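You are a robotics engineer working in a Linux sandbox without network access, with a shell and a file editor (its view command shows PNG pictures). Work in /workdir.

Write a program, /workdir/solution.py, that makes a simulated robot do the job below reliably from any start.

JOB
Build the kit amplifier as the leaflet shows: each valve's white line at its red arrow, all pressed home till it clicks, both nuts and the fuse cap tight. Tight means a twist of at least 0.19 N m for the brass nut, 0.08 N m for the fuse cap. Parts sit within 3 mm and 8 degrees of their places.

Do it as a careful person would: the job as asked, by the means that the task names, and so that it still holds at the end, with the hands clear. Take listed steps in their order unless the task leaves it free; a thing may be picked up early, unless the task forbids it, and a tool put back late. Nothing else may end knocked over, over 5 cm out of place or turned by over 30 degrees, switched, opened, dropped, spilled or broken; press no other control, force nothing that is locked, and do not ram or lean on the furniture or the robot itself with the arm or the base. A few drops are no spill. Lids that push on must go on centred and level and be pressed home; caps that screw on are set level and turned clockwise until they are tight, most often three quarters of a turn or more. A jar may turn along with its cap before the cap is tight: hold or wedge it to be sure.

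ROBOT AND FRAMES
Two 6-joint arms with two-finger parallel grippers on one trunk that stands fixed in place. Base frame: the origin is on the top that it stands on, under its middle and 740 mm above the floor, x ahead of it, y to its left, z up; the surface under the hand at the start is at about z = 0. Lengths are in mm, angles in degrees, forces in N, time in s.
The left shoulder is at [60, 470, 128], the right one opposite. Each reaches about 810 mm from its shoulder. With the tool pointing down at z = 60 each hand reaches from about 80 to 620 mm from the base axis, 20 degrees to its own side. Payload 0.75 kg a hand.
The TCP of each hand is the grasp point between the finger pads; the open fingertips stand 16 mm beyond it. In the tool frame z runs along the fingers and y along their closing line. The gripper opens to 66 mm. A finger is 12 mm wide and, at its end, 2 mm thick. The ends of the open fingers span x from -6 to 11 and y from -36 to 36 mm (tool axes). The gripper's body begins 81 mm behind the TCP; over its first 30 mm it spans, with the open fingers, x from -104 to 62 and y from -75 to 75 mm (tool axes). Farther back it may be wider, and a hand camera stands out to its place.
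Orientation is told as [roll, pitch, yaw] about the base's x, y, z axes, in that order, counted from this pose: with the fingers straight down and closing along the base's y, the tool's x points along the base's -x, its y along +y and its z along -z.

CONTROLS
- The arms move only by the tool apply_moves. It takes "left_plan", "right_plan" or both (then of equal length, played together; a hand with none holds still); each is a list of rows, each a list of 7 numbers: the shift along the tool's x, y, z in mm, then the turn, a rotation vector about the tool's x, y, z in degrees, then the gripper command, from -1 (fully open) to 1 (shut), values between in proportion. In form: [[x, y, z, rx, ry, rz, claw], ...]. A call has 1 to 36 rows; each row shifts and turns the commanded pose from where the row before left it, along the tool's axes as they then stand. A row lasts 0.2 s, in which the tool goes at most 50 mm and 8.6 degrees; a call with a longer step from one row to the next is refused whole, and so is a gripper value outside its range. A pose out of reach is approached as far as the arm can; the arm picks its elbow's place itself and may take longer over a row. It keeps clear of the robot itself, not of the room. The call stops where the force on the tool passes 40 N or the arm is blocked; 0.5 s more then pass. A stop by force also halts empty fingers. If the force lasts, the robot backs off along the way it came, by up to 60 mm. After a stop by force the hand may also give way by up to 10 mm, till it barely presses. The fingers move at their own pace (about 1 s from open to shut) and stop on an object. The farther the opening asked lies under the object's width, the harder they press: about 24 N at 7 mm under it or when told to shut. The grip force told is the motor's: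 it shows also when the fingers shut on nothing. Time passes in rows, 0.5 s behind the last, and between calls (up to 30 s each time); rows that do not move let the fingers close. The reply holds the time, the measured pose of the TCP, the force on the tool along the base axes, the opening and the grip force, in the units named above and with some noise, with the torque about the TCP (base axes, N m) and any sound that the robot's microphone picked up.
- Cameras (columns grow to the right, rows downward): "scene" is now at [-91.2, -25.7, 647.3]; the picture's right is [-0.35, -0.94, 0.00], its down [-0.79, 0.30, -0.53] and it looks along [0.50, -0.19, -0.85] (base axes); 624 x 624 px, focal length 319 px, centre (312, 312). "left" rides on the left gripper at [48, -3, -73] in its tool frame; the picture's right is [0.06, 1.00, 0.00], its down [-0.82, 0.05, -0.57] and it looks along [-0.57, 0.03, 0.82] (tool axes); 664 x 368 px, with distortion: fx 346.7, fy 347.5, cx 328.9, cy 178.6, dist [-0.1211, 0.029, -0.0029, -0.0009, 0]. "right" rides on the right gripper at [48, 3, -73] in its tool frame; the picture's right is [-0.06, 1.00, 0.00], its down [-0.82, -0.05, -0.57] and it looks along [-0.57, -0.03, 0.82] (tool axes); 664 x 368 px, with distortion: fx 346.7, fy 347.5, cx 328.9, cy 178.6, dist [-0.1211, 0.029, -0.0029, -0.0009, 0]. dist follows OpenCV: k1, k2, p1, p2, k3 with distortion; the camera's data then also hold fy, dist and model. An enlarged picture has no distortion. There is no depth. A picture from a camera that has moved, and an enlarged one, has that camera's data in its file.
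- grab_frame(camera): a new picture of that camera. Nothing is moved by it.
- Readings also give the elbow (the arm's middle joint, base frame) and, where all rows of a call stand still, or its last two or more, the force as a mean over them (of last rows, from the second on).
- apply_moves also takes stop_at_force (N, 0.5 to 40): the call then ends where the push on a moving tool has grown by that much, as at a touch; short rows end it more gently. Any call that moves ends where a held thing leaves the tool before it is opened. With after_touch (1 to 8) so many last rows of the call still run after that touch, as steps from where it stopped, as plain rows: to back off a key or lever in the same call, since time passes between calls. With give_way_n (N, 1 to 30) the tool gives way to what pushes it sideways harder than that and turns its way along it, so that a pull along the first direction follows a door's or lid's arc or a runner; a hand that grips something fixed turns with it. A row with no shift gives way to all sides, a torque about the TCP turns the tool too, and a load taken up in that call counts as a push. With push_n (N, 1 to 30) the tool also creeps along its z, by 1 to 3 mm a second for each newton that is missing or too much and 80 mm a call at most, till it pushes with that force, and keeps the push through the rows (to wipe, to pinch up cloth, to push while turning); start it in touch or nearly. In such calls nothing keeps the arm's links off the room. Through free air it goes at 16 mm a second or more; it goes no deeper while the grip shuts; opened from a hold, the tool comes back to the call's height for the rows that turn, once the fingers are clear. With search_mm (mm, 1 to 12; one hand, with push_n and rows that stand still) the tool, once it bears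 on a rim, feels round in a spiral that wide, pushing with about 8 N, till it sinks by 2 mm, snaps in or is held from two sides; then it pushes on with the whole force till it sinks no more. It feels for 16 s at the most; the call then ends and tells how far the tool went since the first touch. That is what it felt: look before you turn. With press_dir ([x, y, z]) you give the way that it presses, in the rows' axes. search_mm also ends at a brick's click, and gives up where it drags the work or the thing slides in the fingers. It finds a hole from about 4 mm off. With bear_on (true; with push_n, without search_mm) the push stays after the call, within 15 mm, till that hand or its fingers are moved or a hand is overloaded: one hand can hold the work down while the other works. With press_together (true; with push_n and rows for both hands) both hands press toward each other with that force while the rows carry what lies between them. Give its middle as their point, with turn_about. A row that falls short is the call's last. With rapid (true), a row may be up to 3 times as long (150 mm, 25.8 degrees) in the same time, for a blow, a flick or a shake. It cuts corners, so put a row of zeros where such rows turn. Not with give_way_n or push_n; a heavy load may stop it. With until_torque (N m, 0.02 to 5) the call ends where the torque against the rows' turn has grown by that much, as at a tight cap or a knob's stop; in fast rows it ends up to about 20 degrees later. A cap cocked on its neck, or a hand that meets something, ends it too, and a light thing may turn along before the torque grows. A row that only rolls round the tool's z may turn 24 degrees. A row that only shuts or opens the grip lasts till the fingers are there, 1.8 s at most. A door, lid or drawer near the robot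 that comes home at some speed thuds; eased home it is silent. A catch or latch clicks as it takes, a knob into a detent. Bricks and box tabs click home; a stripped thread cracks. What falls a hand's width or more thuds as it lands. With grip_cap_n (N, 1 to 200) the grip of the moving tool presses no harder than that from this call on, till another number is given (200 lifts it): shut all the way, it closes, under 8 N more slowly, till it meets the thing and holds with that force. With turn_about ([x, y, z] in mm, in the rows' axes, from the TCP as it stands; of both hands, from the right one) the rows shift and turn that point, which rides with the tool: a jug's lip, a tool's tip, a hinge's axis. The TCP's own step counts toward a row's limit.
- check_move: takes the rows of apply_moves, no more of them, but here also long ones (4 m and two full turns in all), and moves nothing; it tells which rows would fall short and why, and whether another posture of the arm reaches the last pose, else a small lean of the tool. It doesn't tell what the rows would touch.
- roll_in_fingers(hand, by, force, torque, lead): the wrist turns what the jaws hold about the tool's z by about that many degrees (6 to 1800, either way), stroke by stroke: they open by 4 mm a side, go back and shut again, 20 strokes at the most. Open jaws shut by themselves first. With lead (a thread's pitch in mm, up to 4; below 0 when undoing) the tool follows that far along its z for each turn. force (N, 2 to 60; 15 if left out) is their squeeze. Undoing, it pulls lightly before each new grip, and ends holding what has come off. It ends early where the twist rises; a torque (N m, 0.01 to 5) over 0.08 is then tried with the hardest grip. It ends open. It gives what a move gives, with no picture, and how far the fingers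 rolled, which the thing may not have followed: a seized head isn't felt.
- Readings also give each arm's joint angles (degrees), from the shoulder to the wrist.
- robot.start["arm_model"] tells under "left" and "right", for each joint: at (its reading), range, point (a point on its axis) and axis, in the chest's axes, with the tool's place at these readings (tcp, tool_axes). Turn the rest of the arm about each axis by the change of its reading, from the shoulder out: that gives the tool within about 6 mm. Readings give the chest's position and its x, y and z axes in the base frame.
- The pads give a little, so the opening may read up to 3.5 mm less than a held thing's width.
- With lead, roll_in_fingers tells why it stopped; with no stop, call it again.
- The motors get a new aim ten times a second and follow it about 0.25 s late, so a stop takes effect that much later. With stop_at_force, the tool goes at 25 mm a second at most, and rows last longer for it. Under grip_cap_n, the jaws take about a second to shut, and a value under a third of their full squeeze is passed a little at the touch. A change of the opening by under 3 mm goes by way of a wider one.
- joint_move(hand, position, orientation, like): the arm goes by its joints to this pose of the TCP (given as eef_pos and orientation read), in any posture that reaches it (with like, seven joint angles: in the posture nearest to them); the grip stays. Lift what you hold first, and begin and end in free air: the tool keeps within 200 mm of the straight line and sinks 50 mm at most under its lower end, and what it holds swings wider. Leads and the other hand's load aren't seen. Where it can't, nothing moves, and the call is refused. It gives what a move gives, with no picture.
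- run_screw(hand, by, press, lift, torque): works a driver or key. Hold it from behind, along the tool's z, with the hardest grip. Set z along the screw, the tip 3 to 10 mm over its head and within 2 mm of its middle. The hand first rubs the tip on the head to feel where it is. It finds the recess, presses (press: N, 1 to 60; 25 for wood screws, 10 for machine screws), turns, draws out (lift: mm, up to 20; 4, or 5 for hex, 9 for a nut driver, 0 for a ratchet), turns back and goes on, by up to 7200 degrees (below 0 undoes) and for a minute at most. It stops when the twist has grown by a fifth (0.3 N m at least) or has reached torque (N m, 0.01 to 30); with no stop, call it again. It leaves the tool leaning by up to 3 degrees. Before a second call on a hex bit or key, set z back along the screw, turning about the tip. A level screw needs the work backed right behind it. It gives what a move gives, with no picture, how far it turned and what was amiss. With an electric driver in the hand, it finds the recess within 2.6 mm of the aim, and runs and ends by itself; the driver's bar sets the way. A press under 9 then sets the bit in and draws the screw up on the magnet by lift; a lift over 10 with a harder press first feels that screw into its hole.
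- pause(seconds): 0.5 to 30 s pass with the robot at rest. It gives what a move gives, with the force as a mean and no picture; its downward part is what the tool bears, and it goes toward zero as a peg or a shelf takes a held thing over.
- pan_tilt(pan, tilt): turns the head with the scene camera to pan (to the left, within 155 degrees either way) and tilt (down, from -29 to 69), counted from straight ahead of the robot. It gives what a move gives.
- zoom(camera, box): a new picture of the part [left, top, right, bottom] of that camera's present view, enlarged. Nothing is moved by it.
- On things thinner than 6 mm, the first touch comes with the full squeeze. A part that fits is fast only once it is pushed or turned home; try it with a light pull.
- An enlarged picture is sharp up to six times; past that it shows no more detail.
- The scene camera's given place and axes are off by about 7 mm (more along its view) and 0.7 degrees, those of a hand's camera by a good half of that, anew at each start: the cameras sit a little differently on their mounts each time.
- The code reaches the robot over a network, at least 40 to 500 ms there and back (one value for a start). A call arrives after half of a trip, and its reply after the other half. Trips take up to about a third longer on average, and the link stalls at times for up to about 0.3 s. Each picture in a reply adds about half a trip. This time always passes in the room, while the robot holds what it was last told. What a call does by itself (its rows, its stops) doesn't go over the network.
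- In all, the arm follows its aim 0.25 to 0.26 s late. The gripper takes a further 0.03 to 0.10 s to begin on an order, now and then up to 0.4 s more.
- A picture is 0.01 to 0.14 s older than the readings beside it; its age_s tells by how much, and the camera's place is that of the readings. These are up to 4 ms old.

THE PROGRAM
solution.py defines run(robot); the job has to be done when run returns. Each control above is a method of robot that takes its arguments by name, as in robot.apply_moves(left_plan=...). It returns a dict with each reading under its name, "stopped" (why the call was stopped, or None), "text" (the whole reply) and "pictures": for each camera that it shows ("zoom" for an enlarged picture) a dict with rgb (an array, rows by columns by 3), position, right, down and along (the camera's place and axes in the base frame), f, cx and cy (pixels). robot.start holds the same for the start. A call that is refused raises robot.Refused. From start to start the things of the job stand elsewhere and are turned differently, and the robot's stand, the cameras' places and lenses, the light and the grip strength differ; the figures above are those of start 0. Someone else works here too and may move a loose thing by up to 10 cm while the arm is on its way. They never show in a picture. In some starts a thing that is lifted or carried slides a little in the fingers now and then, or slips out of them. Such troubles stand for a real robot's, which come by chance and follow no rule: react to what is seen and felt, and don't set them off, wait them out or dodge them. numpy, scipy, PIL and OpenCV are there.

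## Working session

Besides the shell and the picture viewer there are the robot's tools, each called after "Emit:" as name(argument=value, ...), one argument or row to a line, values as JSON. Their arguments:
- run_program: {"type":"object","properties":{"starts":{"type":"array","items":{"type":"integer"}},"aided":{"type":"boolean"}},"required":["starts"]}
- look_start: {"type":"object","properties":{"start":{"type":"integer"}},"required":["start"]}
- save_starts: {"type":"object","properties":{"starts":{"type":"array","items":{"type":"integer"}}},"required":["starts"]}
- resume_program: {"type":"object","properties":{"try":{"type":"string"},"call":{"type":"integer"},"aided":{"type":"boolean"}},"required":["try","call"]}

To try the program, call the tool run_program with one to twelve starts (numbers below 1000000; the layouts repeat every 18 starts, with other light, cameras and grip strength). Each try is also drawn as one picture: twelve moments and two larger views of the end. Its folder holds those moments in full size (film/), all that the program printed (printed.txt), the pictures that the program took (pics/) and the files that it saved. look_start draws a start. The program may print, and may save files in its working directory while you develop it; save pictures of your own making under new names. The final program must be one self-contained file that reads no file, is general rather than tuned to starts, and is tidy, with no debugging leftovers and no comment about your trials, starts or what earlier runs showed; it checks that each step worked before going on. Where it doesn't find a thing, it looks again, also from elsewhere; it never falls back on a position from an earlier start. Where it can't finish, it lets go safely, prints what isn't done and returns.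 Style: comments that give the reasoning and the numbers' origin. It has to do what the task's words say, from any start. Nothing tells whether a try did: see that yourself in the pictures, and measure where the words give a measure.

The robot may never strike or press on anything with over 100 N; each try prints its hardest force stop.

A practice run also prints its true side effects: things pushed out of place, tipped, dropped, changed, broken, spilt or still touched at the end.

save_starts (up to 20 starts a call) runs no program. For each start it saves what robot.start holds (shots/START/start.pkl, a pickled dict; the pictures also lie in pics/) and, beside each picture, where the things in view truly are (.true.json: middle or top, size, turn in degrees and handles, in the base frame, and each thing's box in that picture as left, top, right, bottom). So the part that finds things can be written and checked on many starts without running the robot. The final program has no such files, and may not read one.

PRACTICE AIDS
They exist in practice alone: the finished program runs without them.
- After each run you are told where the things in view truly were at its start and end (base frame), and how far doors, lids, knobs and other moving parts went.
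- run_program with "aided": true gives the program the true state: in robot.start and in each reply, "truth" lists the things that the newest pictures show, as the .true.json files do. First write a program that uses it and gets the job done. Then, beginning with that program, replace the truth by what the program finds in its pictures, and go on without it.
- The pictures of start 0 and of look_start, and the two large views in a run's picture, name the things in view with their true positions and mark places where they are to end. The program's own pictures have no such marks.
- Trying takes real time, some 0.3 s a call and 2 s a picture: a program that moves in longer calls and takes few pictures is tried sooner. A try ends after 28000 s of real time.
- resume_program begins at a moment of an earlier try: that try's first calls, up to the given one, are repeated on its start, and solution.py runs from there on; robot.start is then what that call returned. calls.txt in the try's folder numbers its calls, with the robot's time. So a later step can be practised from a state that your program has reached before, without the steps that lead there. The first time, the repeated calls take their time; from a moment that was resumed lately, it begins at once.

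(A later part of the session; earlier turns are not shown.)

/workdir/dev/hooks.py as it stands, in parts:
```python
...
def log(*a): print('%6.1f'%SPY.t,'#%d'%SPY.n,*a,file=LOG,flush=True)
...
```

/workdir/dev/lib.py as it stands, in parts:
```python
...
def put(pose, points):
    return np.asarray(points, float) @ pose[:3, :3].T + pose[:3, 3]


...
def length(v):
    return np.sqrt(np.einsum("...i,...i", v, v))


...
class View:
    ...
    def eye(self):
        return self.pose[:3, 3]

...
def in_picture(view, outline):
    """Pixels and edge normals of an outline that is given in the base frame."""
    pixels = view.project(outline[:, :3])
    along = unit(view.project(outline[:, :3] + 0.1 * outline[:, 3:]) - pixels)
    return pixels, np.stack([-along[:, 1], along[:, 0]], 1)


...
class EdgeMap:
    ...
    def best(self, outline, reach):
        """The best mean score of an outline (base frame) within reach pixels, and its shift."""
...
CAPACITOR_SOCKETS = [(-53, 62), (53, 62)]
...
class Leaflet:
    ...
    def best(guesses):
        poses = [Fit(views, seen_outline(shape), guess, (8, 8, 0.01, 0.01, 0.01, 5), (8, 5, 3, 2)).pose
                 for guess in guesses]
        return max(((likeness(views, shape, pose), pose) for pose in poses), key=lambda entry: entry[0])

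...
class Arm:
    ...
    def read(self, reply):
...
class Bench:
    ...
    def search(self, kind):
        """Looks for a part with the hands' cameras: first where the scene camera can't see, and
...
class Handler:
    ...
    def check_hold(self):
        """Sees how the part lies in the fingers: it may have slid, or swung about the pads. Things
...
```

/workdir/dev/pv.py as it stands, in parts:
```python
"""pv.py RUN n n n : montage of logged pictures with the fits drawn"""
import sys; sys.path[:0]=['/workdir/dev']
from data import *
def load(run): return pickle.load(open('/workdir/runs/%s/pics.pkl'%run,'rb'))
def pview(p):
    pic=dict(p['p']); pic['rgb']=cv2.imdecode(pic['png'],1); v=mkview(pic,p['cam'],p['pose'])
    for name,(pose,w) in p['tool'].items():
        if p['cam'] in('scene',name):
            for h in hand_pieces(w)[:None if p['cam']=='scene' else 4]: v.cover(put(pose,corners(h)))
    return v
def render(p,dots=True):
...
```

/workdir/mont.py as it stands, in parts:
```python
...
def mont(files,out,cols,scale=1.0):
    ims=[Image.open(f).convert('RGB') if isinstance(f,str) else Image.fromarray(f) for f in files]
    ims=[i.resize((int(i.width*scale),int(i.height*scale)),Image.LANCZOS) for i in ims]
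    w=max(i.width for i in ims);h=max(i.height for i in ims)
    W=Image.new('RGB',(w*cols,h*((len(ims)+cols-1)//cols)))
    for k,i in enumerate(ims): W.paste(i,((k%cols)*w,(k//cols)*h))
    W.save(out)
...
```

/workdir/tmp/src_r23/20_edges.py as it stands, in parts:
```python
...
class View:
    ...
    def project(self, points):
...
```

View /workdir/tmp/v.png

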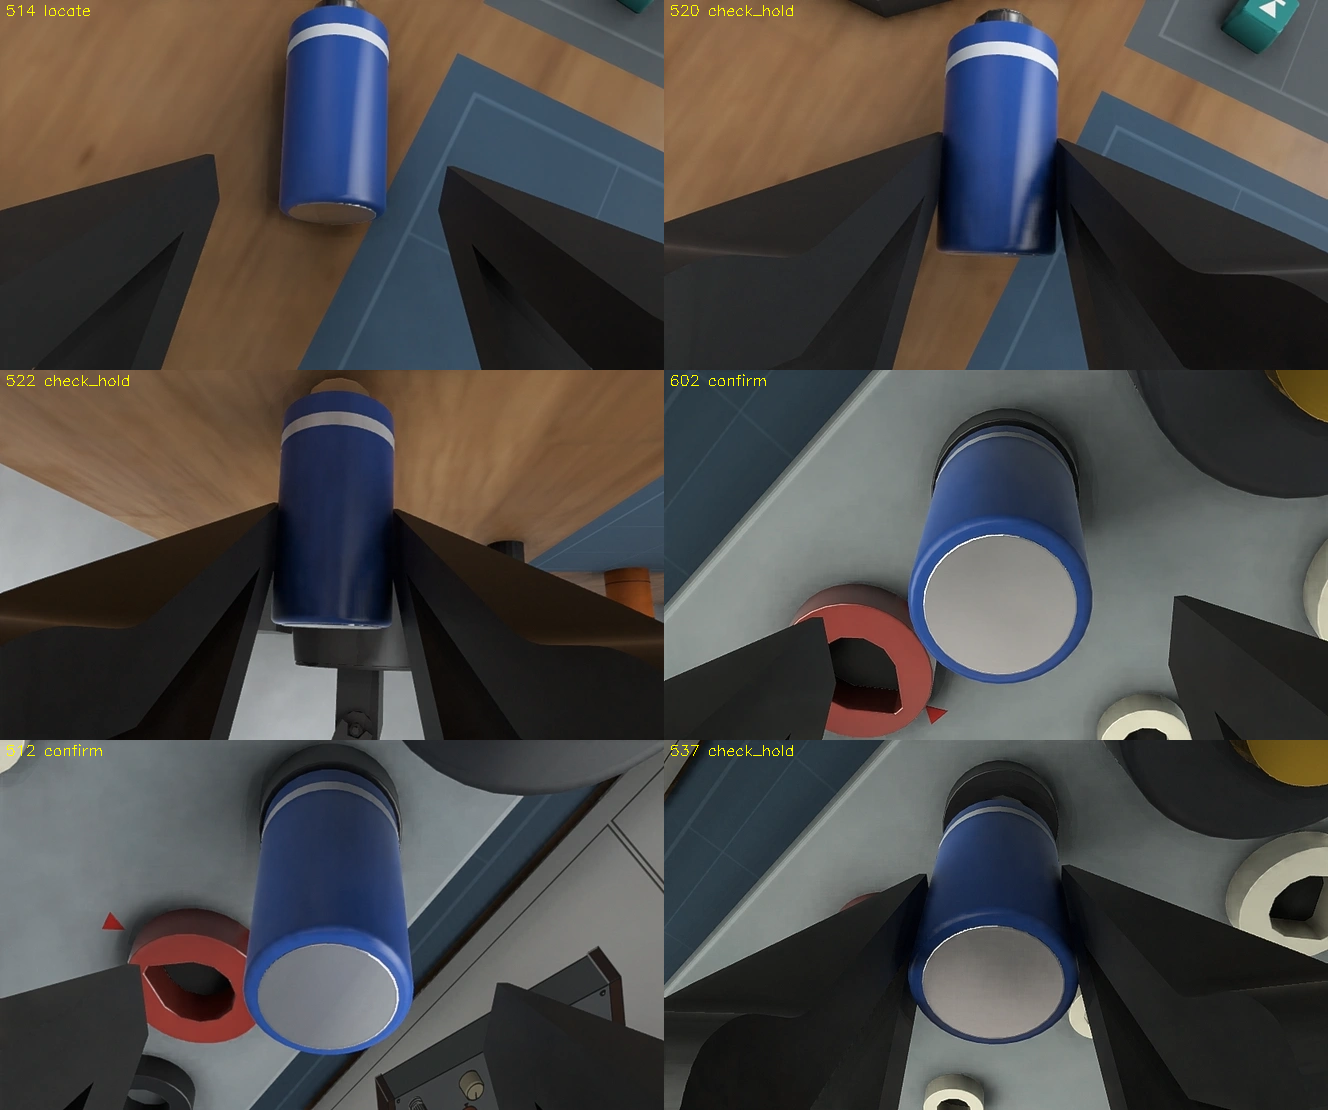

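```bash
cd /workdir; cat > tmp/k1.py <<'E'
import re,glob
rows=[]
for f in sorted(glob.glob('/workdir/runs/02[0-9]_*/log.txt')):
    L=open(f).read().split('\n'); cur=None
    for l in L:
        if 'MOUNT ' in l: cur=dict(run=f.split('/')[-2][:3]+'_'+f.split('start')[1][:-8],dips=[],seq=[],pos=re.search(r'\[ *(-?\d+)',l).group(1)) if 'MOUNT capacitor' in l else None
        if not cur: continue
        m=re.search(r'look check_hold.*yaw (-?\d+) tilt (\d+)',l)
        if m: cur.setdefault('yaw',int(m.group(1))); cur.setdefault('t0',m.group(2))
        m=re.search(r'dip\(\d+\) (-?[\d.]+)',l)
        if m: cur['dips'].append(m.group(1))
        m=re.search(r'(lower -2|press \d+( \{.*\})?) +\[([^\]]*)\]',l)
        if m: v=m.group(3).split(); cur['seq'].append(('L' if 'lower' in l else 'S' if 'search' in l else 'P')+v[2])
        if 'heard: snap' in l: cur['seq'].append('*')
        m=re.search(r'mounted true-mine.*yaw (-?\d+) tilt (\d+) z (.*) like',l) or ('askew' in l and re.search('()()()',l))
        if m: cur['end']=m.groups(); rows.append(cur); cur=None
for r in sorted(rows,key=lambda r:r.get('yaw',0)%30): print(r['run'],r['pos'],'yaw',r.get('yaw'),r.get('yaw',0)%30,'t',r.get('t0'),'|',' '.join(r['dips']),'|',' '.join(r['seq']),'|',*r['end'])
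E
python3 tmp/k1.py
cat > tmp/k2.py <<'E'
import sys; sys.path[:0]=['/workdir/dev']
from pv import *
ims=[]
for run in ['023_start72','023_start76','023_start77','023_start84']:
    P=load(run); best=[]
    for p in P:
        if p['cam']=='scene' or p['n']>440: continue
        v=pview(p)
        for at in CAPACITOR_SOCKETS:
            c=put(p['chassis'],np.array([[*at,58.7]])); px,_=in_picture(v,np.hstack([c,c*0,c*0])) if False else (v.pixels(c) if hasattr(v,'pixels') else None,0)
            if px is None: print([k for k in dir(v) if k[0]!='_']); sys.exit()
            px=px[0] if isinstance(px,tuple) else px
            px=np.ravel(px)[:2]; d=length(c[0]-v.eye); s=p['p']['f']/d
            if 20*s<px[0]<v.rgb.shape[1]-20*s and 20*s<px[1]<v.rgb.shape[0]-20*s and not v.covered[int(px[1]),int(px[0])]: best.append((s*(v.eye[2]-58)/d,p['n'],cv2.resize(v.rgb[int(px[1]-18*s):int(px[1]+18*s),int(px[0]-18*s):int(px[0]+18*s)],(300,300),interpolation=cv2.INTER_CUBIC)))
    best.sort(key=lambda b:-b[0]); ims+=[np.clip((b[2]/255.)**0.45*255,0,255).astype(np.uint8) for b in best[:2]]
mont(ims,'/workdir/tmp/v.png',4,1)
E
python3 tmp/k2.py
```

```text
023_73 -53 yaw 120 0 t 1 | -0.3 -0.2 1.5 1.5 1.4 -0.3 1.9 0.7 | * S2.3 |   
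023_78 53 yaw 60 0 t 0 | -3.1 | L4.1 P2.4 * S-0.4 | -170 0 [52.0, 110.0]
023_72 53 yaw -178 2 t 1 | -2.1 | L2.3 P1.9 * S-1. | 27 5 [50.0, 112.0]
022_62 -53 yaw -147 3 t 1 | -0.9 -0.0 1.3 -1.2 -1.1 -0.8 | * S0.6 | -97 1 [51.0, 110.0]
023_80 -53 yaw -146 4 t 0 | 0.2 -0.9 1.3 -0.6 -1.1 | L5.3 P4.6 * S-0.1 | -101 1 [51.0, 110.0]
023_86 -53 yaw -84 6 t 0 | -0.7 0.4 -1.1 0.4 0.4 0.6 -1.3 -0.0 | * S1.2 |   
023_73 -53 yaw 159 9 t 4 | -1.9 | L4.3 P3.2 * S-0.2 | -129 4 [50.0, 111.0]
023_74 -53 yaw -171 9 t 1 | -1.5 -1.4 | L5.3 P3.3 P2.5 * S-0.2 | -118 3 [51.0, 111.0]
022_62 53 yaw -48 12 t 1 | -2.4 | L5.3 P3.3 * S-0.1 | 142 1 [51.0, 110.0]
023_75 -53 yaw 12 12 t 1 | -1.4 | L4.6 P2.6 * S-2.1 | 73 1 [51.0, 110.0]
020_47 53 yaw 43 13 t 1 |  | * S-0.4 | -73 1 [51.0, 109.0]
023_73 53 yaw -47 13 t 1 | -2.2 | L3.2 P1.1 * P-0.7 | 94 0 [51.0, 109.0]
023_75 53 yaw 73 13 t 1 | -1.8 | L2.4 * P-1. | 102 2 [51.0, 110.0]
023_83 53 yaw 43 13 t 1 | 1.6 -0.3 1.6 1.4 1.1 -0.6 -0.7 1.0 | * S1.8 | -77 2 [51.0, 110.0]
023_84 53 yaw -77 13 t 1 | -1.9 | * L2. | 13 1 [51.0, 110.0]
020_47 -53 yaw 75 15 t 1 |  | S3.6 P3.6 * S-1. | 140 2 [51.0, 110.0]
023_82 -53 yaw 15 15 t 1 | -0.6 1.0 -0.6 -0.3 1.8 1.9 1.7 3.6 | * S2. | 76 1 [51.0, 110.0]
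023_83 -53 yaw 75 15 t 1 | -2.9 | L0.8 * P-1.2 | 135 0 [51.0, 109.0]
023_77 -53 yaw 106 16 t 1 | -1.6 | L4.5 P3.2 * S-0.3 | -165 2 [51.0, 110.0]
023_80 53 yaw -44 16 t 2 | -1.1 -0.8 0.5 -0.7 0.7 0.9 0.4 0.0 | * S1.5 | 146 0 [52.0, 110.0]
020_48 -53 yaw 77 17 t 1 |  | * S1.4 | 27 2 [51.0, 110.0]
023_84 -53 yaw 78 18 t 1 | 0.9 0.8 0.8 -1.5 | * L1.3 | 28 0 [51.0, 110.0]
023_74 53 yaw 171 21 t 1 | -0.6 -1.3 0.0 -1.4 -1.5 -0.1 0.1 0.3 | * S0.2 | 31 1 [51.0, 110.0]
023_86 53 yaw -69 21 t 1 | -2.9 | L4.2 P2.6 * S-1.5 | 71 1 [51.0, 110.0]
023_76 53 yaw -128 22 t 0 | -1.2 0.7 -1.3 | L5.3 * P1.1 | -78 1 [51.0, 110.0]
023_77 53 yaw 113 23 t 1 | 0.4 -0.6 0.4 0.7 0.4 0.6 0.2 -1.2 | * S0.8 | 63 2 [51.0, 110.0]
023_72 -53 yaw -5 25 t 0 | -0.8 -0.4 -0.3 -0.2 0.7 0.5 -1.0 0.2 | * S1.2 |   
023_72 -53 yaw -64 26 t 3 | -1.6 -1.7 -3.3 | L2. P-0.7 * P-2.1 | -94 1 [51.0, 109.0]
023_76 -53 yaw -64 26 t 0 | -1.1 | L5.2 P4.2 * S0.8 | -114 1 [51.0, 109.0]
022_53 53 yaw -63 27 t 1 | 0.0 -0.5 -1.3 -0.8 -1.3 -1.2 | * S-0.5 | -89 0 [51.0, 109.0]
023_82 53 yaw -123 27 t 0 | -1.2 | L4.3 P3.7 * S0.5 | 77 0 [51.0, 109.0]
022_53 -53 yaw -62 28 t 0 | -1.9 0.0 0.1 -1.7 -1.8 -1.6 -2.5 -0.4 -1.3 -0.3 2.4 0.8 2.6 2.1 0.3 0.8 1.1 2.4 0.2 0.4 2.4 0.1 -0.0 2.4 2.2 1.9 1.6 2.0 0.7 1.6 -0.3 1.2 1.7 -0.2 | * S2.4 | -113 5 [51.0, 112.0]
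023_78 -53 yaw -32 28 t 2 | 2.4 -1.4 -1.7 | L5.1 P3.3 S1.1 P0.9 L5.3 P3.5 * S-0.2 | 28 4 [50.0, 111.0]
['camera', 'centre', 'cover', 'covered', 'eye', 'field', 'focal', 'lens', 'on_level', 'pose', 'project', 'rays', 'rgb', 'sample', 'scale', 'shows', 'size', 'slopes', 'stated', 'tone', 'without']
```

```bash
cd /workdir; grep -n -A8 "def project" src/20_edges.py src/10_geometry.py | head -14; cat > tmp/k2.py <<'E'
import sys; sys.path[:0]=['/workdir/dev']
from pv import *
ims=[]
for run in ['023_start72','023_start76','023_start77','023_start84']:
    P=load(run); best=[]
    for p in P:
        if p['cam']=='scene' or p['n']>440: continue
        v=pview(p)
        for at in CAPACITOR_SOCKETS:
            c=put(p['chassis'],np.array([[*at,58.7]])); px=v.project(c)
            px=px[0] if isinstance(px,tuple) else px
            px=np.ravel(px)[:2]; d=length(c[0]-v.eye); s=p['p']['f']/d
            if 20*s<px[0]<v.rgb.shape[1]-20*s and 20*s<px[1]<v.rgb.shape[0]-20*s and not v.covered[int(px[1]),int(px[0])]:
                g=np.linspace(-18,18,300); X,Y=np.meshgrid(g,-g); W=put(p['chassis'],np.c_[X.ravel()+at[0],Y.ravel()+at[1],np.full(X.size,58.7)]); q=v.project(W); q=q[0] if isinstance(q,tuple) else q
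                best.append((s*(v.eye[2]-58)/d,p['n'],cv2.remap(v.rgb,q[:,0].reshape(300,300).astype('f4'),q[:,1].reshape(300,300).astype('f4'),cv2.INTER_CUBIC)))
    best.sort(key=lambda b:-b[0]); ims+=[np.clip((b[2]/255.)**0.6*400,0,255).astype(np.uint8) for b in best[:2]]
mont(ims,'/workdir/tmp/v.png',4,1)
E
python3 tmp/k2.py
```

```text
src/20_edges.py:38:    def project(self, points):
src/20_edges.py-39-        seen = put(inverse(self.pose), points)
src/20_edges.py-40-        # Points far outside the picture are held back, as the lens formula folds over there.
src/20_edges.py-41-        xy = np.clip(seen[..., :2] / np.maximum(seen[..., 2:], 1.0), -2, 2)
src/20_edges.py-42-        if self.lens is not None:
src/20_edges.py-43-            k1, k2, p1, p2, _ = self.lens
src/20_edges.py-44-            x, y = xy[..., 0], xy[..., 1]
src/20_edges.py-45-            r2 = x * x + y * y
src/20_edges.py-46-            gain = 1 + k1 * r2 + k2 * r2 * r2
```

View /workdir/tmp/v.png

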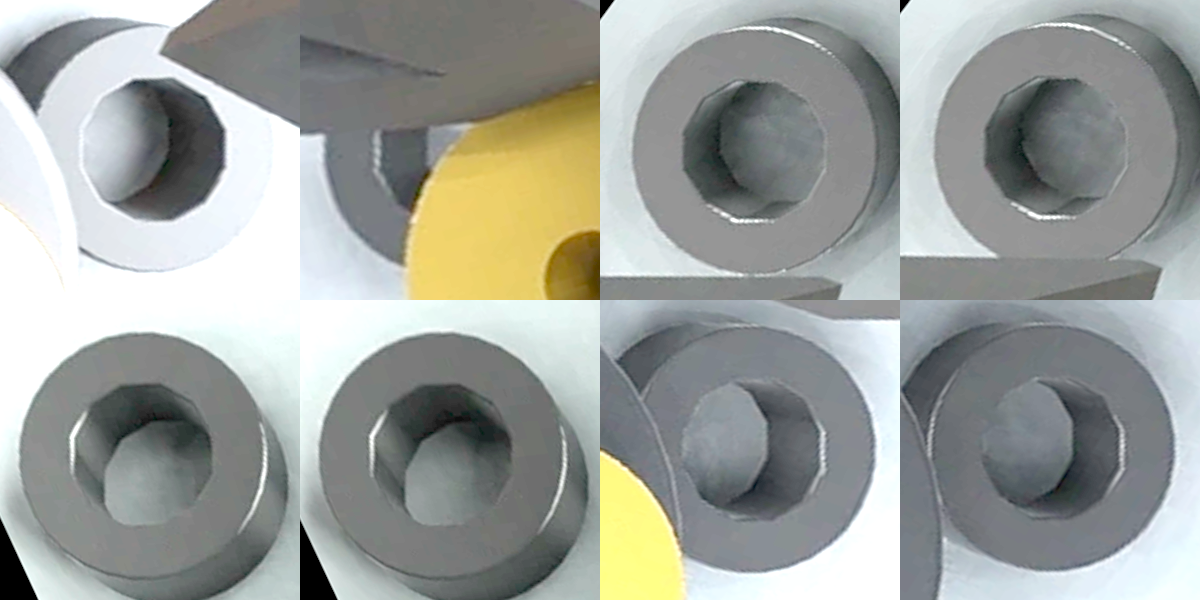

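```bash
cd /workdir; cat > dev/sl.sh <<'E'
#!/bin/bash
# sl.sh RUN FROM TO : log lines by call number
awk -v a=$2 -v b=$3 '{n=substr($2,2)+0} n>=a && n<=b' /workdir/runs/$1/log.txt | grep -vE "chassis (left|right|scene) sup 0.[5-9]" | sed -E 's/ +/ /g; s/moved\(tool\)/mv/; s/true-mine/tm/; s/^ ?[0-9.]+ //; s/\[apply_moves\] //; s/the (left|right) tool went since the first touch/went/; s/stopped in row [0-9]+ \((left|right) hand\)://' | cut -c1-${4:-150}
E
chmod +x dev/sl.sh; dev/sl.sh 023_start73 718 775; echo; dev/sl.sh 023_start74 715 770; echo; dev/sl.sh 023_start83 610 675
```

```text
#718 look find_line 0.51 mv [ 1.3 -0.1 -0. ] turn 0.6 w 19.4 tm [ 0.7 0.6 -0.2] yaw -63 tilt 1 z [190.0, 248.0]
#718 contrast max 90 at 206 -> (np.float64(205.63170152392237), True)
#718 line True
#718 MOUNT small valve [-35. -8.]
#720 look check_hold 0.62 mv [0.6 0.8 0. ] turn 0.2 w 19.4 tm [ 0.4 -0.8 -1. ] yaw 2 tilt 1 z [68.0, 125.0]
#725 dip(4) -3.8 miss [-0.3 -0.5] [-0.3 0.2 3.4 -0.1 -0.6 0. ] F [0.7, 3.5, -0.3] [0.01, 0.06, -0.01] w 19.4 
#726 heard: snap
#726 lower -2 [-1. -0.1 0.7 0.2 0.1 0.1] F [-0.4, 2.6, 5.1] [-0.44, 0.11, 0.01] w 19.4 
#726 inserted True ['pop', 'snap', 'snap', 'snap', 'snap', 'snap'] tool lean 1
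#730 look confirm 0.65 mv [ 0. 0.2 -0.2] turn 0.2 w 38.6 tm [0.5 0. 0.8] yaw 2 tilt 0 z [51.0, 108.0]
#730 mounted tm [0.5 0.2 1. ] yaw 2 tilt 0 z [51.0, 108.0] likeness 0.64
#730 PICK valve shield right at [ 336.2 -567.8 24. ] lean 0 tilt 0 open 46.0 score 0.88
#732 look locate 0.75 mv [ 1.1 4.5 -0. ] turn 0.0 w 45.9 tm [ 1.2 0.2 -0.1] yaw 45 tilt 0 z [0.0, 48.0]
#741 MOUNT valve shield [35. -8.]
#743 look check_hold 0.34 mv [ 0.4 -0.4 0.2] turn 0.3 w 26.4 tm [-0.7 0.4 -1. ] yaw 42 tilt 0 z [117.0, 165.0]
#744 TROUBLE the valve shield has swung in the fingers ['mount', 'deliver', 'advance', 'build', 'run']
#744 RECOVER
#745 SET DOWN [ 15. -185. 0.]
#747 look check_hold 0.61 mv [1.4 0.8 1. ] turn 0.6 w 26.1 tm [ 3.3 -6.8 -4.2] yaw 38 tilt 20 z [5.0, 63.0]
#749 dip(2) 6.8 miss [-0.8 -0.9] F [0.1, -0.4, 18.7] [-0.29, 0.01, 0.03] w 26.0 
#751 SURVEY
#762 missing [] racks 3 leaflets 2 fallen [] min score 0.64
#762 PICK valve shield right at [ 22.1 -198.5 24. ] lean 0 tilt 0 open 46.0 score 0.85
#764 look locate 0.76 mv [-1.2 -3.2 -0. ] turn 0.0 w 45.9 tm [ 1.7 -1.5 -0.1] yaw 90 tilt 0 z [0.0, 48.0]
#772 MOUNT valve shield [35. -8.]
#774 look check_hold 0.46 mv [-0.6 -0.5 -0.6] turn 0.6 w 26.9 tm [-0.9 -0.8 1.1] yaw 90 tilt 1 z [120.0, 169.0]

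#715 look find_line 0.45 mv [-2.1 1.9 -0.3] turn 0.3 w 19.7 tm [2. 0.2 0.3] yaw -165 tilt 0 z [190.0, 247.0]
#715 contrast max 1 at 11 -> (None, False)
#717 look find_line 0.44 mv [ 0.6 -0. -0. ] turn 0.2 w 19.7 tm [2.3 1.2 0.4] yaw -165 tilt 1 z [189.0, 246.0]
#717 contrast max 111 at 103 -> (np.float64(103.04854156817979), False)
#719 look find_line 0.48 mv [0. 0. 0.1] turn 0.1 w 19.7 tm [ 2.1 0.4 -0.5] yaw -166 tilt 1 z [190.0, 247.0]
#719 contrast max 99 at 105 -> (np.float64(104.20936280664556), True)
#719 line True
#719 MOUNT small valve [-35. -8.]
#721 look check_hold 0.65 mv [-0.3 -0.3 -0. ] turn 1.0 w 19.7 tm [0.6 0.8 0.4] yaw 0 tilt 0 z [69.0, 126.0]
#728 heard: snap
#728 dip(6) -6.0 miss [-0.1 -0.1] [ 0.2 -0.1 1.2 -0.3 -0.2 -0.1] F [-3.3, -7.6, -6.0] [0.23, -0.13, 0.07] w 19.7 
#728 inserted True ['snap', 'snap', 'snap', 'snap'] tool lean 2
#732 look confirm 0.64 mv [ 0.3 -0. 0. ] turn 0.8 w 38.5 tm [0.1 0.3 1. ] yaw -0 tilt 0 z [51.0, 108.0]
#732 mounted tm [-0. -0. 1.] yaw -0 tilt 0 z [51.0, 108.0] likeness 0.63
#732 PICK valve shield right at [ 491.5 -214.9 24. ] lean 0 tilt 0 open 46.0 score 0.88
#734 look locate 0.72 mv [-1.3 1.3 0. ] turn 0.0 w 45.6 tm [ 0.5 -0.1 0.2] yaw 40 tilt 0 z [0.0, 48.0]
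#739 MOUNT valve shield [35. -8.]
#741 look check_hold 0.35 mv [-1.2 -1.1 0. ] turn 0.1 w 26.3 tm [-0.3 -0.4 1.8] yaw 40 tilt 0 z [118.0, 167.0]
#742 TROUBLE the valve shield has swung in the fingers ['mount', 'deliver', 'advance', 'build', 'run']
#742 RECOVER
#743 SET DOWN [135. 55. 0.]
#745 look check_hold 0.53 mv [ 0.3 3.2 -0. ] turn 0.7 w 26.3 tm [-1.4 4.9 3.7] yaw 39 tilt 17 z [9.0, 66.0]
#747 dip(2) 0.0 miss [-0. 1.9] F [-0.6, -1.3, 0.3] [0.07, 0.07, 0.06] w 26.3 
#749 SURVEY
#760 missing [] racks 3 leaflets 2 fallen [] min score 0.62
#760 PICK valve shield right at [ 128.3 -189.6 24. ] lean 0 tilt 0 open 46.0 score 0.86
#762 look locate 0.72 mv [ 0.6 -0.7 0. ] turn 0.0 w 45.8 tm [-1.3 0.6 0.1] yaw 150 tilt 0 z [0.0, 48.0]
#770 MOUNT valve shield [35. -8.]

#613 look check_hold 0.54 mv [ 0.3 -0.1 0.2] turn 0.4 w 19.7 tm [0.4 0.5 0.1] yaw -109 tilt 90 z [22.0, 52.0]
#613 SET DOWN [ 45. -215. 0.]
#616 look check_hold 0.56 mv [-0.6 -0. -0. ] turn 0.3 w 19.7 tm [1.1 1.1 0.8] yaw -46 tilt 1 z [16.0, 74.0]
#618 dip(2) -0.5 miss [-0.9 1.2] F [1.6, -2.4, 1.3] [0.04, 0.08, 0.03] w 19.7 
#620 PICK small valve right at [ 44.4 -214.4 28.5] lean 0 tilt 0 open 39.0 score 0.62
#622 look locate 0.66 mv [ 1.1 0.9 -0. ] turn 0.0 w 38.5 tm [1.2 0. 0.6] yaw -45 tilt 0 z [0.0, 57.0]
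#629 look check_hold 0.61 mv [ 0.2 -0.3 -0. ] turn 0.7 w 19.4 tm [ 0.4 -1.4 0.1] yaw -45 tilt 0 z [188.0, 246.0]
#630 look find_line 0.53 mv [-0.2 -0.2 0.1] turn 0.4 w 19.4 tm [ 0.5 -1.2 0.1] yaw -45 tilt 0 z [189.0, 246.0]
#630 contrast max 88 at 222 -> (np.float64(223.19375499047354), False)
#632 look find_line 0.56 mv [-0.2 -0.2 -0. ] turn 0.3 w 19.4 tm [ 0.8 -0.5 -0.2] yaw -45 tilt 1 z [190.0, 248.0]
#632 contrast max 86 at 223 -> (np.float64(223.33728157593606), True)
#632 line True
#632 MOUNT small valve [-35. -8.]
#634 look check_hold 0.64 mv [-0.3 -0.2 -0.1] turn 0.1 w 19.4 tm [-0.7 0.2 -0. ] yaw 1 tilt 1 z [67.0, 124.0]
#637 dip(2) -3.3 miss [-0.2 -0.2] [ 0. 0.1 3.9 0.1 0.4 -0.3] F [-0.1, -2.0, 0.0] [-0.01, 0.04, 0.01] w 19.4 
#638 heard: snap
#638 lower -2 [ 0.1 -0.1 0.2 0.1 0. -0.2] F [0.5, -2.4, 5.6] [0.04, 0.06, 0.01] w 19.4 
#638 inserted True ['snap', 'snap', 'snap', 'snap'] tool lean 1
#642 look confirm 0.56 mv [ 0.2 -0.4 -0.1] turn 0.4 w 38.7 tm [-1. 0.3 0.9] yaw 1 tilt 0 z [51.0, 108.0]
#642 mounted tm [-0.5 0.5 1. ] yaw 1 tilt 0 z [51.0, 108.0] likeness 0.55
#642 PICK valve shield right at [ 436.1 -234.8 24. ] lean 0 tilt 0 open 46.0 score 0.88
#644 look locate -0.32 mv [-3.4 3.1 0. ] turn 0.0 w 45.6 tm [ 14.1 -69.1 0.1] yaw -67 tilt 0 z [0.0, 48.0]
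#645 TROUBLE the valve shield is not where it was seen ['locate', 'pick', 'deliver', 'advance', 'build']
#645 RECOVER
#645 SURVEY
#656 missing [] racks 3 leaflets 2 fallen [] min score 0.55
#656 PICK valve shield right at [ 448.8 -300.5 24. ] lean 0 tilt 0 open 46.0 score 0.88
#658 look locate 0.80 mv [-2.4 -1.4 0.1] turn 0.0 w 45.6 tm [0.7 0.9 0.1] yaw -67 tilt 0 z [0.0, 48.0]
#665 MOUNT valve shield [-35. -8.]
#668 look check_hold 0.30 mv [ 0.5 -0.6 0.7] turn 0.3 w 25.7 tm [-0.7 0.3 0.7] yaw -68 tilt 1 z [117.0, 165.0]
#669 TROUBLE the valve shield has swung in the fingers ['mount', 'deliver', 'advance', 'build', 'run']
#669 RECOVER
#670 SET DOWN [ 15. -155. 0.]
#672 look check_hold 0.51 mv [-0.2 2.4 -0.1] turn 0.7 w 25.7 tm [10.7 -4.9 6.5] yaw -61 tilt 42 z [15.0, 76.0]
#674 dip(2) -2.5 miss [ 1.4 -0.9] F [-1.7, 3.8, -0.2] [-0.03, -0.07, -0.13] w 25.7 
```

```bash
cd /workdir; cat > tmp/k3.py <<'E'
import sys; sys.path[:0]=['/workdir/dev']
from pv import *
ims=[]
for run,ns in [('023_start73',[743,747]),('023_start74',[741,745]),('023_start83',[668,672])]:
    try: P=load(run)
    except Exception: continue
    for n in ns: ims.append(render([p for p in P if p['n']==n][-1]))
mont(ims,'/workdir/tmp/v.png',2,0.9)
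E
python3 tmp/k3.py; grep -h "look check_hold" runs/023_*/log.txt | wc -l; cat > tmp/k4.py <<'E'
import re,glob,collections
D=collections.defaultdict(list)
for f in sorted(glob.glob('/workdir/runs/023_*/log.txt')):
    k=None
    for l in open(f):
        m=re.search(r'PICK (.*) (left|right) at.* tilt (\d+)',l)
        if m: k=m.group(1)
        m=re.search(r'look check_hold (-?[\d.]+)',l)
        if m: D[k].append(float(m.group(1)))
for k,v in D.items(): v.sort(); print(k,len(v),v[:9],v[len(v)//2])
E
python3 tmp/k4.py; sed -n '/^def regripped/,/^def shaken/p' src/38_finding.py; grep -n -A9 "^SHIELD = " src/35_parts.py
```

```text
333
transformer 31 [0.53, 0.57, 0.59, 0.62, 0.65, 0.65, 0.68, 0.68, 0.72] 0.76
brass nut 26 [0.49, 0.6, 0.6, 0.62, 0.62, 0.63, 0.63, 0.63, 0.64] 0.66
capacitor 34 [0.33, 0.64, 0.65, 0.66, 0.68, 0.68, 0.7, 0.7, 0.7] 0.73
rectifier valve 45 [0.35, 0.37, 0.45, 0.47, 0.48, 0.51, 0.54, 0.54, 0.54] 0.65
small valve 75 [0.46, 0.48, 0.48, 0.52, 0.52, 0.54, 0.54, 0.54, 0.55] 0.63
valve shield 27 [0.3, 0.33, 0.34, 0.35, 0.45, 0.45, 0.46, 0.48, 0.51] 0.62
power valve 55 [0.27, 0.46, 0.51, 0.52, 0.53, 0.53, 0.55, 0.56, 0.56] 0.61
fuse cap 9 [0.53, 0.55, 0.56, 0.56, 0.57, 0.57, 0.59, 0.6, 0.7] 0.57
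lamp lens 9 [0.35, 0.44, 0.55, 0.62, 0.62, 0.63, 0.64, 0.64, 0.65] 0.62
pointer knob 22 [0.51, 0.54, 0.58, 0.58, 0.58, 0.59, 0.6, 0.61, 0.64] 0.65
def regripped(view, kind, pose, pads, spread, solids):
    """Fits of a held part that has slid down, or tipped about the pads' x or y, each with what it
    has to score more than an unmoved fit to be believed."""
    scale, tall, hold = view.scale(put(pose, kind.middle)), kind.height > 40, inverse(pads) @ pose
    edges, guesses = EdgeMap(view, 0.8 * scale), []
    for slide, swing, roll in itertools.product(range(-3, 19, 3), range(-12, 13, 3 if tall else 12),
                                                (-4, 0, 4) if tall else (0,)):
        guess = lifted(pads, -slide) @ turn(1, swing) @ turn(0, roll) @ hold
        outline, middle = moved(guess, kind.outline(put(inverse(guess), view.eye))), put(guess, kind.middle)
        outline = outline[view.shows(view.project(outline[:, :3]))]
        if len(outline) > 10:
            score, offset = edges.best(outline, 2 * scale)
            aside = view.on_level(view.project(middle) + offset, middle[2]) - middle
            doubt = 0.08 + 0.004 * (abs(slide) + abs(swing) + abs(roll))
            guesses.append((score - doubt, doubt, shift(*aside) @ guess))
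    return [(sighting([view], kind, guess, spread, solids), doubt)
            for _, doubt, guess in sorted(guesses, key=lambda entry: -entry[0])[:8]]


def shaken(views, part, solids):
125:SHIELD = Kind("valve shield", 2, [(14.1, 0), (14.1, 48)],
126-              [(14.1, 0), (14.1, 10.5), (14.1, 37.7), (14.1, 48), (12, 48)], [(14.1, 0, 48)],
127-              [((14.1, 12, 14.1, 47), COPPER)])
128-FUSE = Kind("fuse", 1, [(3.1, 0), (3.1, 32)], [(3.1, 26.3), (3.1, 32), (3.1, 5.5), (3.1, 0)], [(3.1, 0, 32)],
129-            [((3, 15, 3, 26), WHITE)])
130-FUSE_CAP = Kind("fuse cap", 1, [(11, 0), (11, 30)], [(11, 0), (11, 30)], [(11, 0, 30)],
131-                [((11, 3, 11, 27), DARK), ((10, 30, 1, 30), SLATE)])
132-JEWEL = Kind("lamp lens", 1, [(9, 0), (9, 11), (4, 17)], [(9, 0), (9, 11)], [(9, 0, 11), (6, 11, 14)],
133-             [((8.5, 11.5, 4, 17), RED), ((9, 1, 9, 10), RED)])
134-KNOB = Kind("pointer knob", 2, [(14, 0), (13.3, 16.5), (11.5, 18.7)], [(14, 0), (12.5, 17.7)],
```

View /workdir/tmp/v.png

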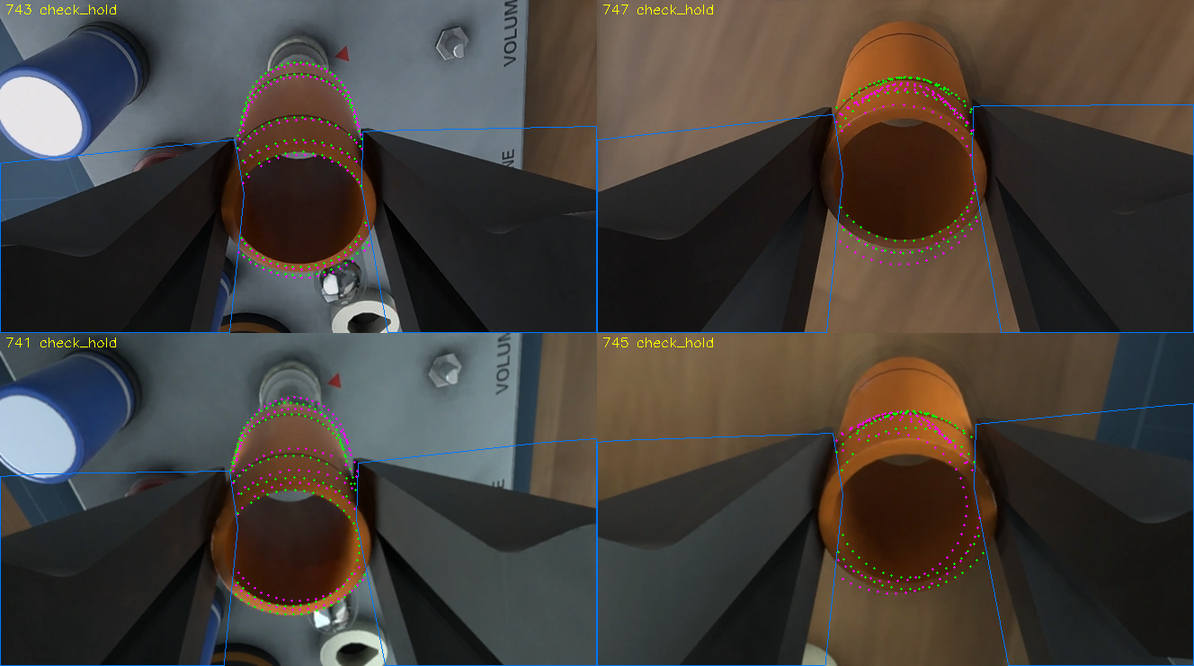

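```bash
cd /workdir; sed -n '/^def painted_share/,/^def rested/p;/^def likeness/,/^def rested/p' src/38_finding.py | head -90; sed -n 1,75p src/35_parts.py
```

```text
def likeness(views, shape, pose, solids=()):
    """How well the views show a shape at a pose: 0.5 to 0.9 if it is there, else under 0.45.

    That is its edges' mean score, less up to 0.4 for wrong colours. A glimpse counts less.
    """
    scores, misses = [], [0.0]
    for view in views:
        scores.append(agreement(view, moved(pose, seen_outline(shape, solids)(view, pose))))
        for points, colour in shape.painted(put(inverse(pose), view.eye)):
            pixels = view.project(unhidden(put(pose, points), view.eye, solids))
            pixels = pixels[view.shows(pixels)]
            if len(pixels) > 3:
                red, green, blue = np.log(view.sample(pixels, view.rgb) + 6.0).T
                tints = np.stack([red - green, blue - green, (red + green + blue) / 3], 1)
                off = abs(tints - np.clip(tints, *np.transpose(colour))) @ (1.5, 1.5, 0.4)
                misses.append(np.percentile(off, 40))
                if colour in PLAIN:
                    misses.append(max(np.median(view.sample(pixels, view.slopes)) - 3, 0) / 15)
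    scores = np.concatenate(scores)
    whole = len(shape.outline(put(inverse(pose), views[0].eye)))
    return scores.sum() / max(len(scores), 0.4 * whole, 25) - min(sum(misses), 0.4)


def find_furniture(views, shape, yaws, zone, others):
    """The pose of a large thing that stands flat, not where the others do; None if there is none."""
    def best(guesses):
        poses = [Fit(views, seen_outline(shape), guess, (8, 8, 0.01, 0.01, 0.01, 5), (8, 5, 3, 2)).pose
                 for guess in guesses]
        return max(((likeness(views, shape, pose), pose) for pose in poses), key=lambda entry: entry[0])

    edges = EdgeMap(views[0].without(others), max(3 * views[0].scale(300 * EX), 1.5))
    spacing = 100 - 0.5 * shape.middle[2]  # A tall thing's outline changes sooner with its place.
    guesses = matches(edges, shape, [turn(2, yaw) for yaw in yaws], zone, spacing, 0.03)[:20]
    if guesses:
        # Lines that run side by side can hold a fit in the wrong place, so it is shaken once.
        pose = best(guesses)[1]
        score, pose = best([pose @ shift(x) @ turn(2, yaw) for x in (-6, 0, 6) for yaw in (-3, 0, 3)])
        if score > 0.55:
            return pose
    return None


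def table_end(view):
    """The y at which the table's wood ends on the right, or goes out of sight. The wood has
    log(red / blue) over 0.4, walls under 0.15."""
    x, y = np.meshgrid(np.arange(250, 660, 10), np.arange(-560, -900, -3))
    pixels = view.project(np.stack([x, y, 0 * x], -1))
    red, _, blue = np.log(view.sample(pixels, view.rgb) + 6.0).T
    wooden = ((red - blue > 0.27).T & view.shows(pixels)).sum(1) > 5
    return min(y[wooden, 0], default=0)


def rested(kind, pose, eye, supports):


# ---------------------------------------------------------------------------------------------
# The parts. Each is round about its z axis, which runs from its foot to its top. A valve's white
# line faces its -y and a knob's pointer its +y, so that when seated they have the chassis's axes.
# ---------------------------------------------------------------------------------------------

class Kind:
    """What a kind of part looks like.

    profile: (radius, height) from the foot up. rings: the circles that show as edges.
    opaque: drums (radius, foot, top) that hide what is behind them.
    paints: bands (radius, height, radius, height) with their colour.
    dome: the profile of the mirror inside a valve's top.
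    """

    def __init__(self, name, count, profile, rings, opaque, paints, dome=()):
        self.name, self.count, self.paints = name, count, paints
        self.profile = np.array(profile, float)
        self.radius, self.height = self.profile.max(0)
        self.middle, self.outlines = self.height / 2 * EZ, {}
        spacing = np.clip(self.height / 30, 1.5, 2.5)
        self.opaque = [Solid(shift(z=foot + 0.2), top - foot - 0.4, r - 0.4)
                       for r, foot, top in opaque]
        self.rings = np.vstack([arc(0, 0, z, r, int(6.3 * r / spacing) + 2) for r, z in rings])
        sides, bends = [], []
        for line in filter(len, (profile, dome)):
            line = np.array([(0, line[0][1]), *line, (0, line[-1][1])], float)
            ways = unit(np.diff(line, axis=0))
            sides += [stroke((*a, 0), (*b, 0), int(length(b - a) / spacing + 0.7))[:, [0, 1, 3, 4]]
                      for a, b in zip(line, line[1:]) if b[1] > a[1]]
            for (r, z), below, above in zip(line[1:], ways, ways[1:]):
                if (r, z) not in rings and below[0] * above[1] > below[1] * above[0]:
                    rows = arc(0, 0, z, r, int(6.3 * r / spacing) + 2)
                    normals = [way[1] * unit(rows[:, :3] * (1, 1, 0)) - way[0] * EZ
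                               for way in (below, above)]
                    bends.append(np.hstack([rows, *normals]))
        self.sides, self.bends = np.vstack(sides), np.vstack(bends + [np.zeros((0, 12))])
        self.points = np.vstack([arc(0, 0, z, np.interp(z, *self.profile.T[::-1]), 12)[:, :3]
                                 for z in np.linspace(0, self.height, int(self.height / 7) + 2)])

    def outline(self, eye):
        """The edges seen from a point in the part's frame. Those from 2 degrees and a tenth of
        the distance away are as good, and the part is round, so each is worked out only once."""
        way = eye - self.middle
        key = round(heading((length(way[:2]), way[2])) / 2), round(10 * np.log(length(way)))
        if key not in self.outlines:
            self.outlines[key] = self.edges_from(
                self.middle + put(turn(1, -2 * key[0]), np.exp(key[1] / 10) * EX))
        return moved(turn(2, heading(way)), self.outlines[key])

    def edges_from(self, eye):
        sight = eye - self.bends[:, :3]
        grazed = (sight * self.bends[:, 6:9]).sum(1) * (sight * self.bends[:, 9:]).sum(1) < 0
        edges = [self.rings, self.bends[grazed, :6]]
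        # A side is seen edge-on where its normal stands square to the line of sight.
        r, z, outward, upward = self.sides.T
        cosine = (r + outward / upward * (eye[2] - z)) / max(length(eye[:2]), 1e-6)
        for sign in (-1, 1):
            a = np.arctan2(eye[1], eye[0]) + sign * np.arccos(np.clip(cosine, -1, 1))
            c, s = np.cos(a), np.sin(a)
            edges.append(np.stack([r * c, r * s, z, outward * c, outward * s, upward], 1)
                         [abs(cosine) < 0.97])
        edges = np.vstack(edges)
        # Foreshortened edges keep a fitting share of their samples, spread by the golden ratio.
        share = length(np.cross(edges[:, 3:], unit(eye - edges[:, :3])))
        return unhidden(edges[np.arange(len(edges)) * 0.618 % 1 < share], eye, self.opaque)

    def solid(self, pose):
        return Solid(pose, self.height, self.radius)

    def painted(self, eye):
        """For each paint, points of it that face the eye."""
        for (r0, z0, r1, z1), colour in self.paints:
            points = np.vstack([arc(0, 0, z0 + k * (z1 - z0), r0 + k * (r1 - r0), 24)[:, :3]
```

```bash
cd /workdir; sed -n 75,98p src/35_parts.py; dev/sl.sh 023_start73 868 940 165
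```

```text
            points = np.vstack([arc(0, 0, z0 + k * (z1 - z0), r0 + k * (r1 - r0), 24)[:, :3]
                                for k in (0.2, 0.5, 0.8)])
            normals = unit(points * (1, 1, 0)) * (z1 - z0) - EZ * (r1 - r0)
            facing = (unit(normals) * unit(eye - points)).sum(1) > 0.2
            yield unhidden(points[facing], eye, self.opaque), colour


# A colour is a range of log(red / green), log(blue / green) and log(brightness), wide enough for
# sun and shade and for the cameras' colour casts.
DARK = (-0.35, 0.4), (-0.5, 0.3), (0, 4.2)
SLATE = (-0.2, 0.1), (-0.1, 0.18), (3.2, 4.8)
WHITE = (-0.18, 0.16), (-0.18, 0.12), (4.3, 6)
CREAM = (-0.13, 0.12), (-0.24, 0.02), (4.85, 6)
PALE = (-0.18, 0.3), (-0.45, 0.12), (4.2, 6)
GOLD = (-0.05, 0.33), (-1.15, -0.6), (3.8, 5.6)
COPPER = (0.45, 0.8), (-1.25, -0.45), (3.4, 4.8)
RED = (0.8, 2), (-0.55, 0.3), (2.8, 4.8)
BRICK = (0.45, 2), (-0.4, 0.3), (2.8, 4.8)
BLUE = (-0.8, 0.1), (0.25, 0.8), (3.3, 5.1)
WOOD = (0.05, 0.32), (-0.5, -0.1), (4, 5.4)
PLAIN = SLATE, CREAM, GOLD, BLUE

TRANSFORMER = Kind("transformer", 2, [(27.5, 0), (27.5, 41.5), (25.5, 44)],
                   [(27.5, 0), (27.5, 7.8), (27.5, 14), (26.5, 43), (3.3, 44)], [(27.5, 0, 42)],
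#868 dip(4) -4.6 miss [-0.1 0.4] [ 0.2 -0.3 5.6 -0.2 -0.4 -0.6] F [-0.8, -2.3, -3.4] [0.16, -0.02, -0.03] w 27.8 
#869 heard: snap
#869 lower -2 [-0.7 -0.3 2.2 0. 0.1 -0.5] F [-0.9, -2.7, 1.0] [-0.15, 0.11, -0.09] w 27.8 
#869 inserted True ['pop', 'snap', 'snap', 'snap', 'snap', 'snap', 'snap', 'snap', 'snap', 'snap'] tool lean 1
#873 look confirm 0.69 mv [-0.3 0.3 -0. ] turn 0.2 w 46.7 tm [0.4 0.1 1. ] yaw -0 tilt 0 z [51.0, 146.0]
#873 mounted tm [0.9 0.1 1. ] yaw 0 tilt 0 z [51.0, 146.0] likeness 0.67
#873 PICK fuse right at [ 313. -469.6 20. ] lean 0 tilt 0 open 24.0 score 0.66
#875 look locate 0.65 mv [0.6 3.6 0. ] turn 0.0 w 23.9 tm [ 0.7 0.4 -0. ] yaw -90 tilt 0 z [4.0, 36.0]
#880 MOUNT fuse [115. -68.]
#882 chassis right sup 0.41 hits 17 [-0.1 0.1 0.3 0. 0. -0. ] UNSOUND (False,) False
#885 dip(3) 1.1 miss [0.2 0.5] [ 0.2 3.2 15.1 0.5 -0.2 0.6] F [-2.0, -1.7, 13.0] [-0.16, 0.09, 0.04] w 5.1 
#889 dip(2) -0.1 miss [-0.2 0.1] [-0. 1.7 13.9 0.3 0.1 0.4] F [-1.2, 0.1, 9.9] [-0.12, 0.06, -0.01] w 5.1 
#894 dip(3) -1.6 miss [0.6 0.2] [ 1.2 5. 12.4 0.3 -0.2 0.4] F [-0.2, -0.3, 5.9] [0.03, -0.01, 0.04] w 5.1 
#896 lower -2 [ 1.9 16.1 5.4 3. -0.3 0.5] F [4.5, 7.3, 9.5] [0.27, -0.05, 0.02] w 5.1 
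#897 press 6 [ 1.8 15.9 5.6 3.1 -0.2 0.5] F [3.8, 7.81, 8.36] [0.35, -0.11, 0.04] w 5.1 unsynced
#898 went: [1.2, -5.1, -8.8] |  it sank and bears again, or is held from two sides
#898 press 8 {'search_mm': 5} [ 4.5 10.3 -3.1 1.2 -0.3 0.4] F [2.77, 5.6, 10.35] [0.04, 0.01, 0.11] w 5.1 unsynced
#898 inserted False ['pop', 'snap', 'snap', 'snap', 'snap', 'snap', 'snap', 'snap', 'snap', 'snap'] tool lean 1
#899 lower 24 F [-0.2, -1.7, -0.8] [-0.02, 0.04, 0.01] w 5.1 unsynced
#901 chassis right sup 0.45 hits 21 [-0. 0.1 0.3 0. 0. 0.1] UNSOUND (False,) False
#904 dip(3) -4.5 miss [-0.3 0.1] [-0.3 -0.2 9.5 -0.6 -0.1 0.7] F [0.1, -0.6, 0.6] [0.0, 0.05, 0.04] w 5.1 
#905 lower -2 [ 0.7 0.6 -3.6 -0. -0. 0.1] F [1.0, 1.5, -1.7] [0.02, -0.06, -0.06] w 5.1 
#906 press 6 [ 1. 4.6 -8. 1. -0.2 0.2] F [-0.01, 0.76, 5.31] [-0.17, 0.06, -0.07] w 5.1 unsynced
#907 press 6 [ 0.9 4.4 -8.2 1. -0.2 0.2] F [-0.27, 0.82, 8.1] [-0.18, -0.01, -0.05] w 5.1 unsynced
#908 went: [-2.5, -8.2, -2.1]
#908 press 8 {'search_mm': 5} [ 1.5 -3.4 -10.2 1.8 -0.5 0.1] F [-0.31, -0.66, 10.36] [0.1, 0.03, 0.06] w 5.1 unsynced
#908 inserted False ['pop', 'snap', 'snap', 'snap', 'snap', 'snap', 'snap', 'snap', 'snap', 'snap'] tool lean 2
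#909 lower 24 F [0.0, -0.2, -0.1] [-0.07, 0.06, -0.01] w 5.1 unsynced
#910 TROUBLE the fuse does not go home ['mount', 'deliver', 'advance', 'build', 'run']
#910 RECOVER
#911 SET DOWN [ 75. -245. 0.]
#914 dip(2) -3.2 miss [-0.2 1. ] F [-0.3, -2.7, -0.1] [0.06, -0.05, 0.02] w 5.1 
#916 SURVEY
#927 missing ['fuse'] racks 3 leaflets 2 fallen [] min score 0.84
#927 SEARCH fuse
#932 permits True r 149 z 41 lean 0
#933 permits True r 149 z 40 lean 0
#934 permits True r 155 z 38 lean 12
#935 permits True r 155 z 38 lean 12
#935 PICK fuse right at [ 146.4 -591.8 16. ] lean 0 tilt 0 open 24.0 score 0.48
#937 look locate -0.16 mv [0. 0. 0.] turn 0.0 w 24.4 no truth
#938 TROUBLE the fuse is not where it was seen ['locate', 'pick', 'deliver', 'advance', 'build']
#938 RECOVER
#938 SURVEY
```

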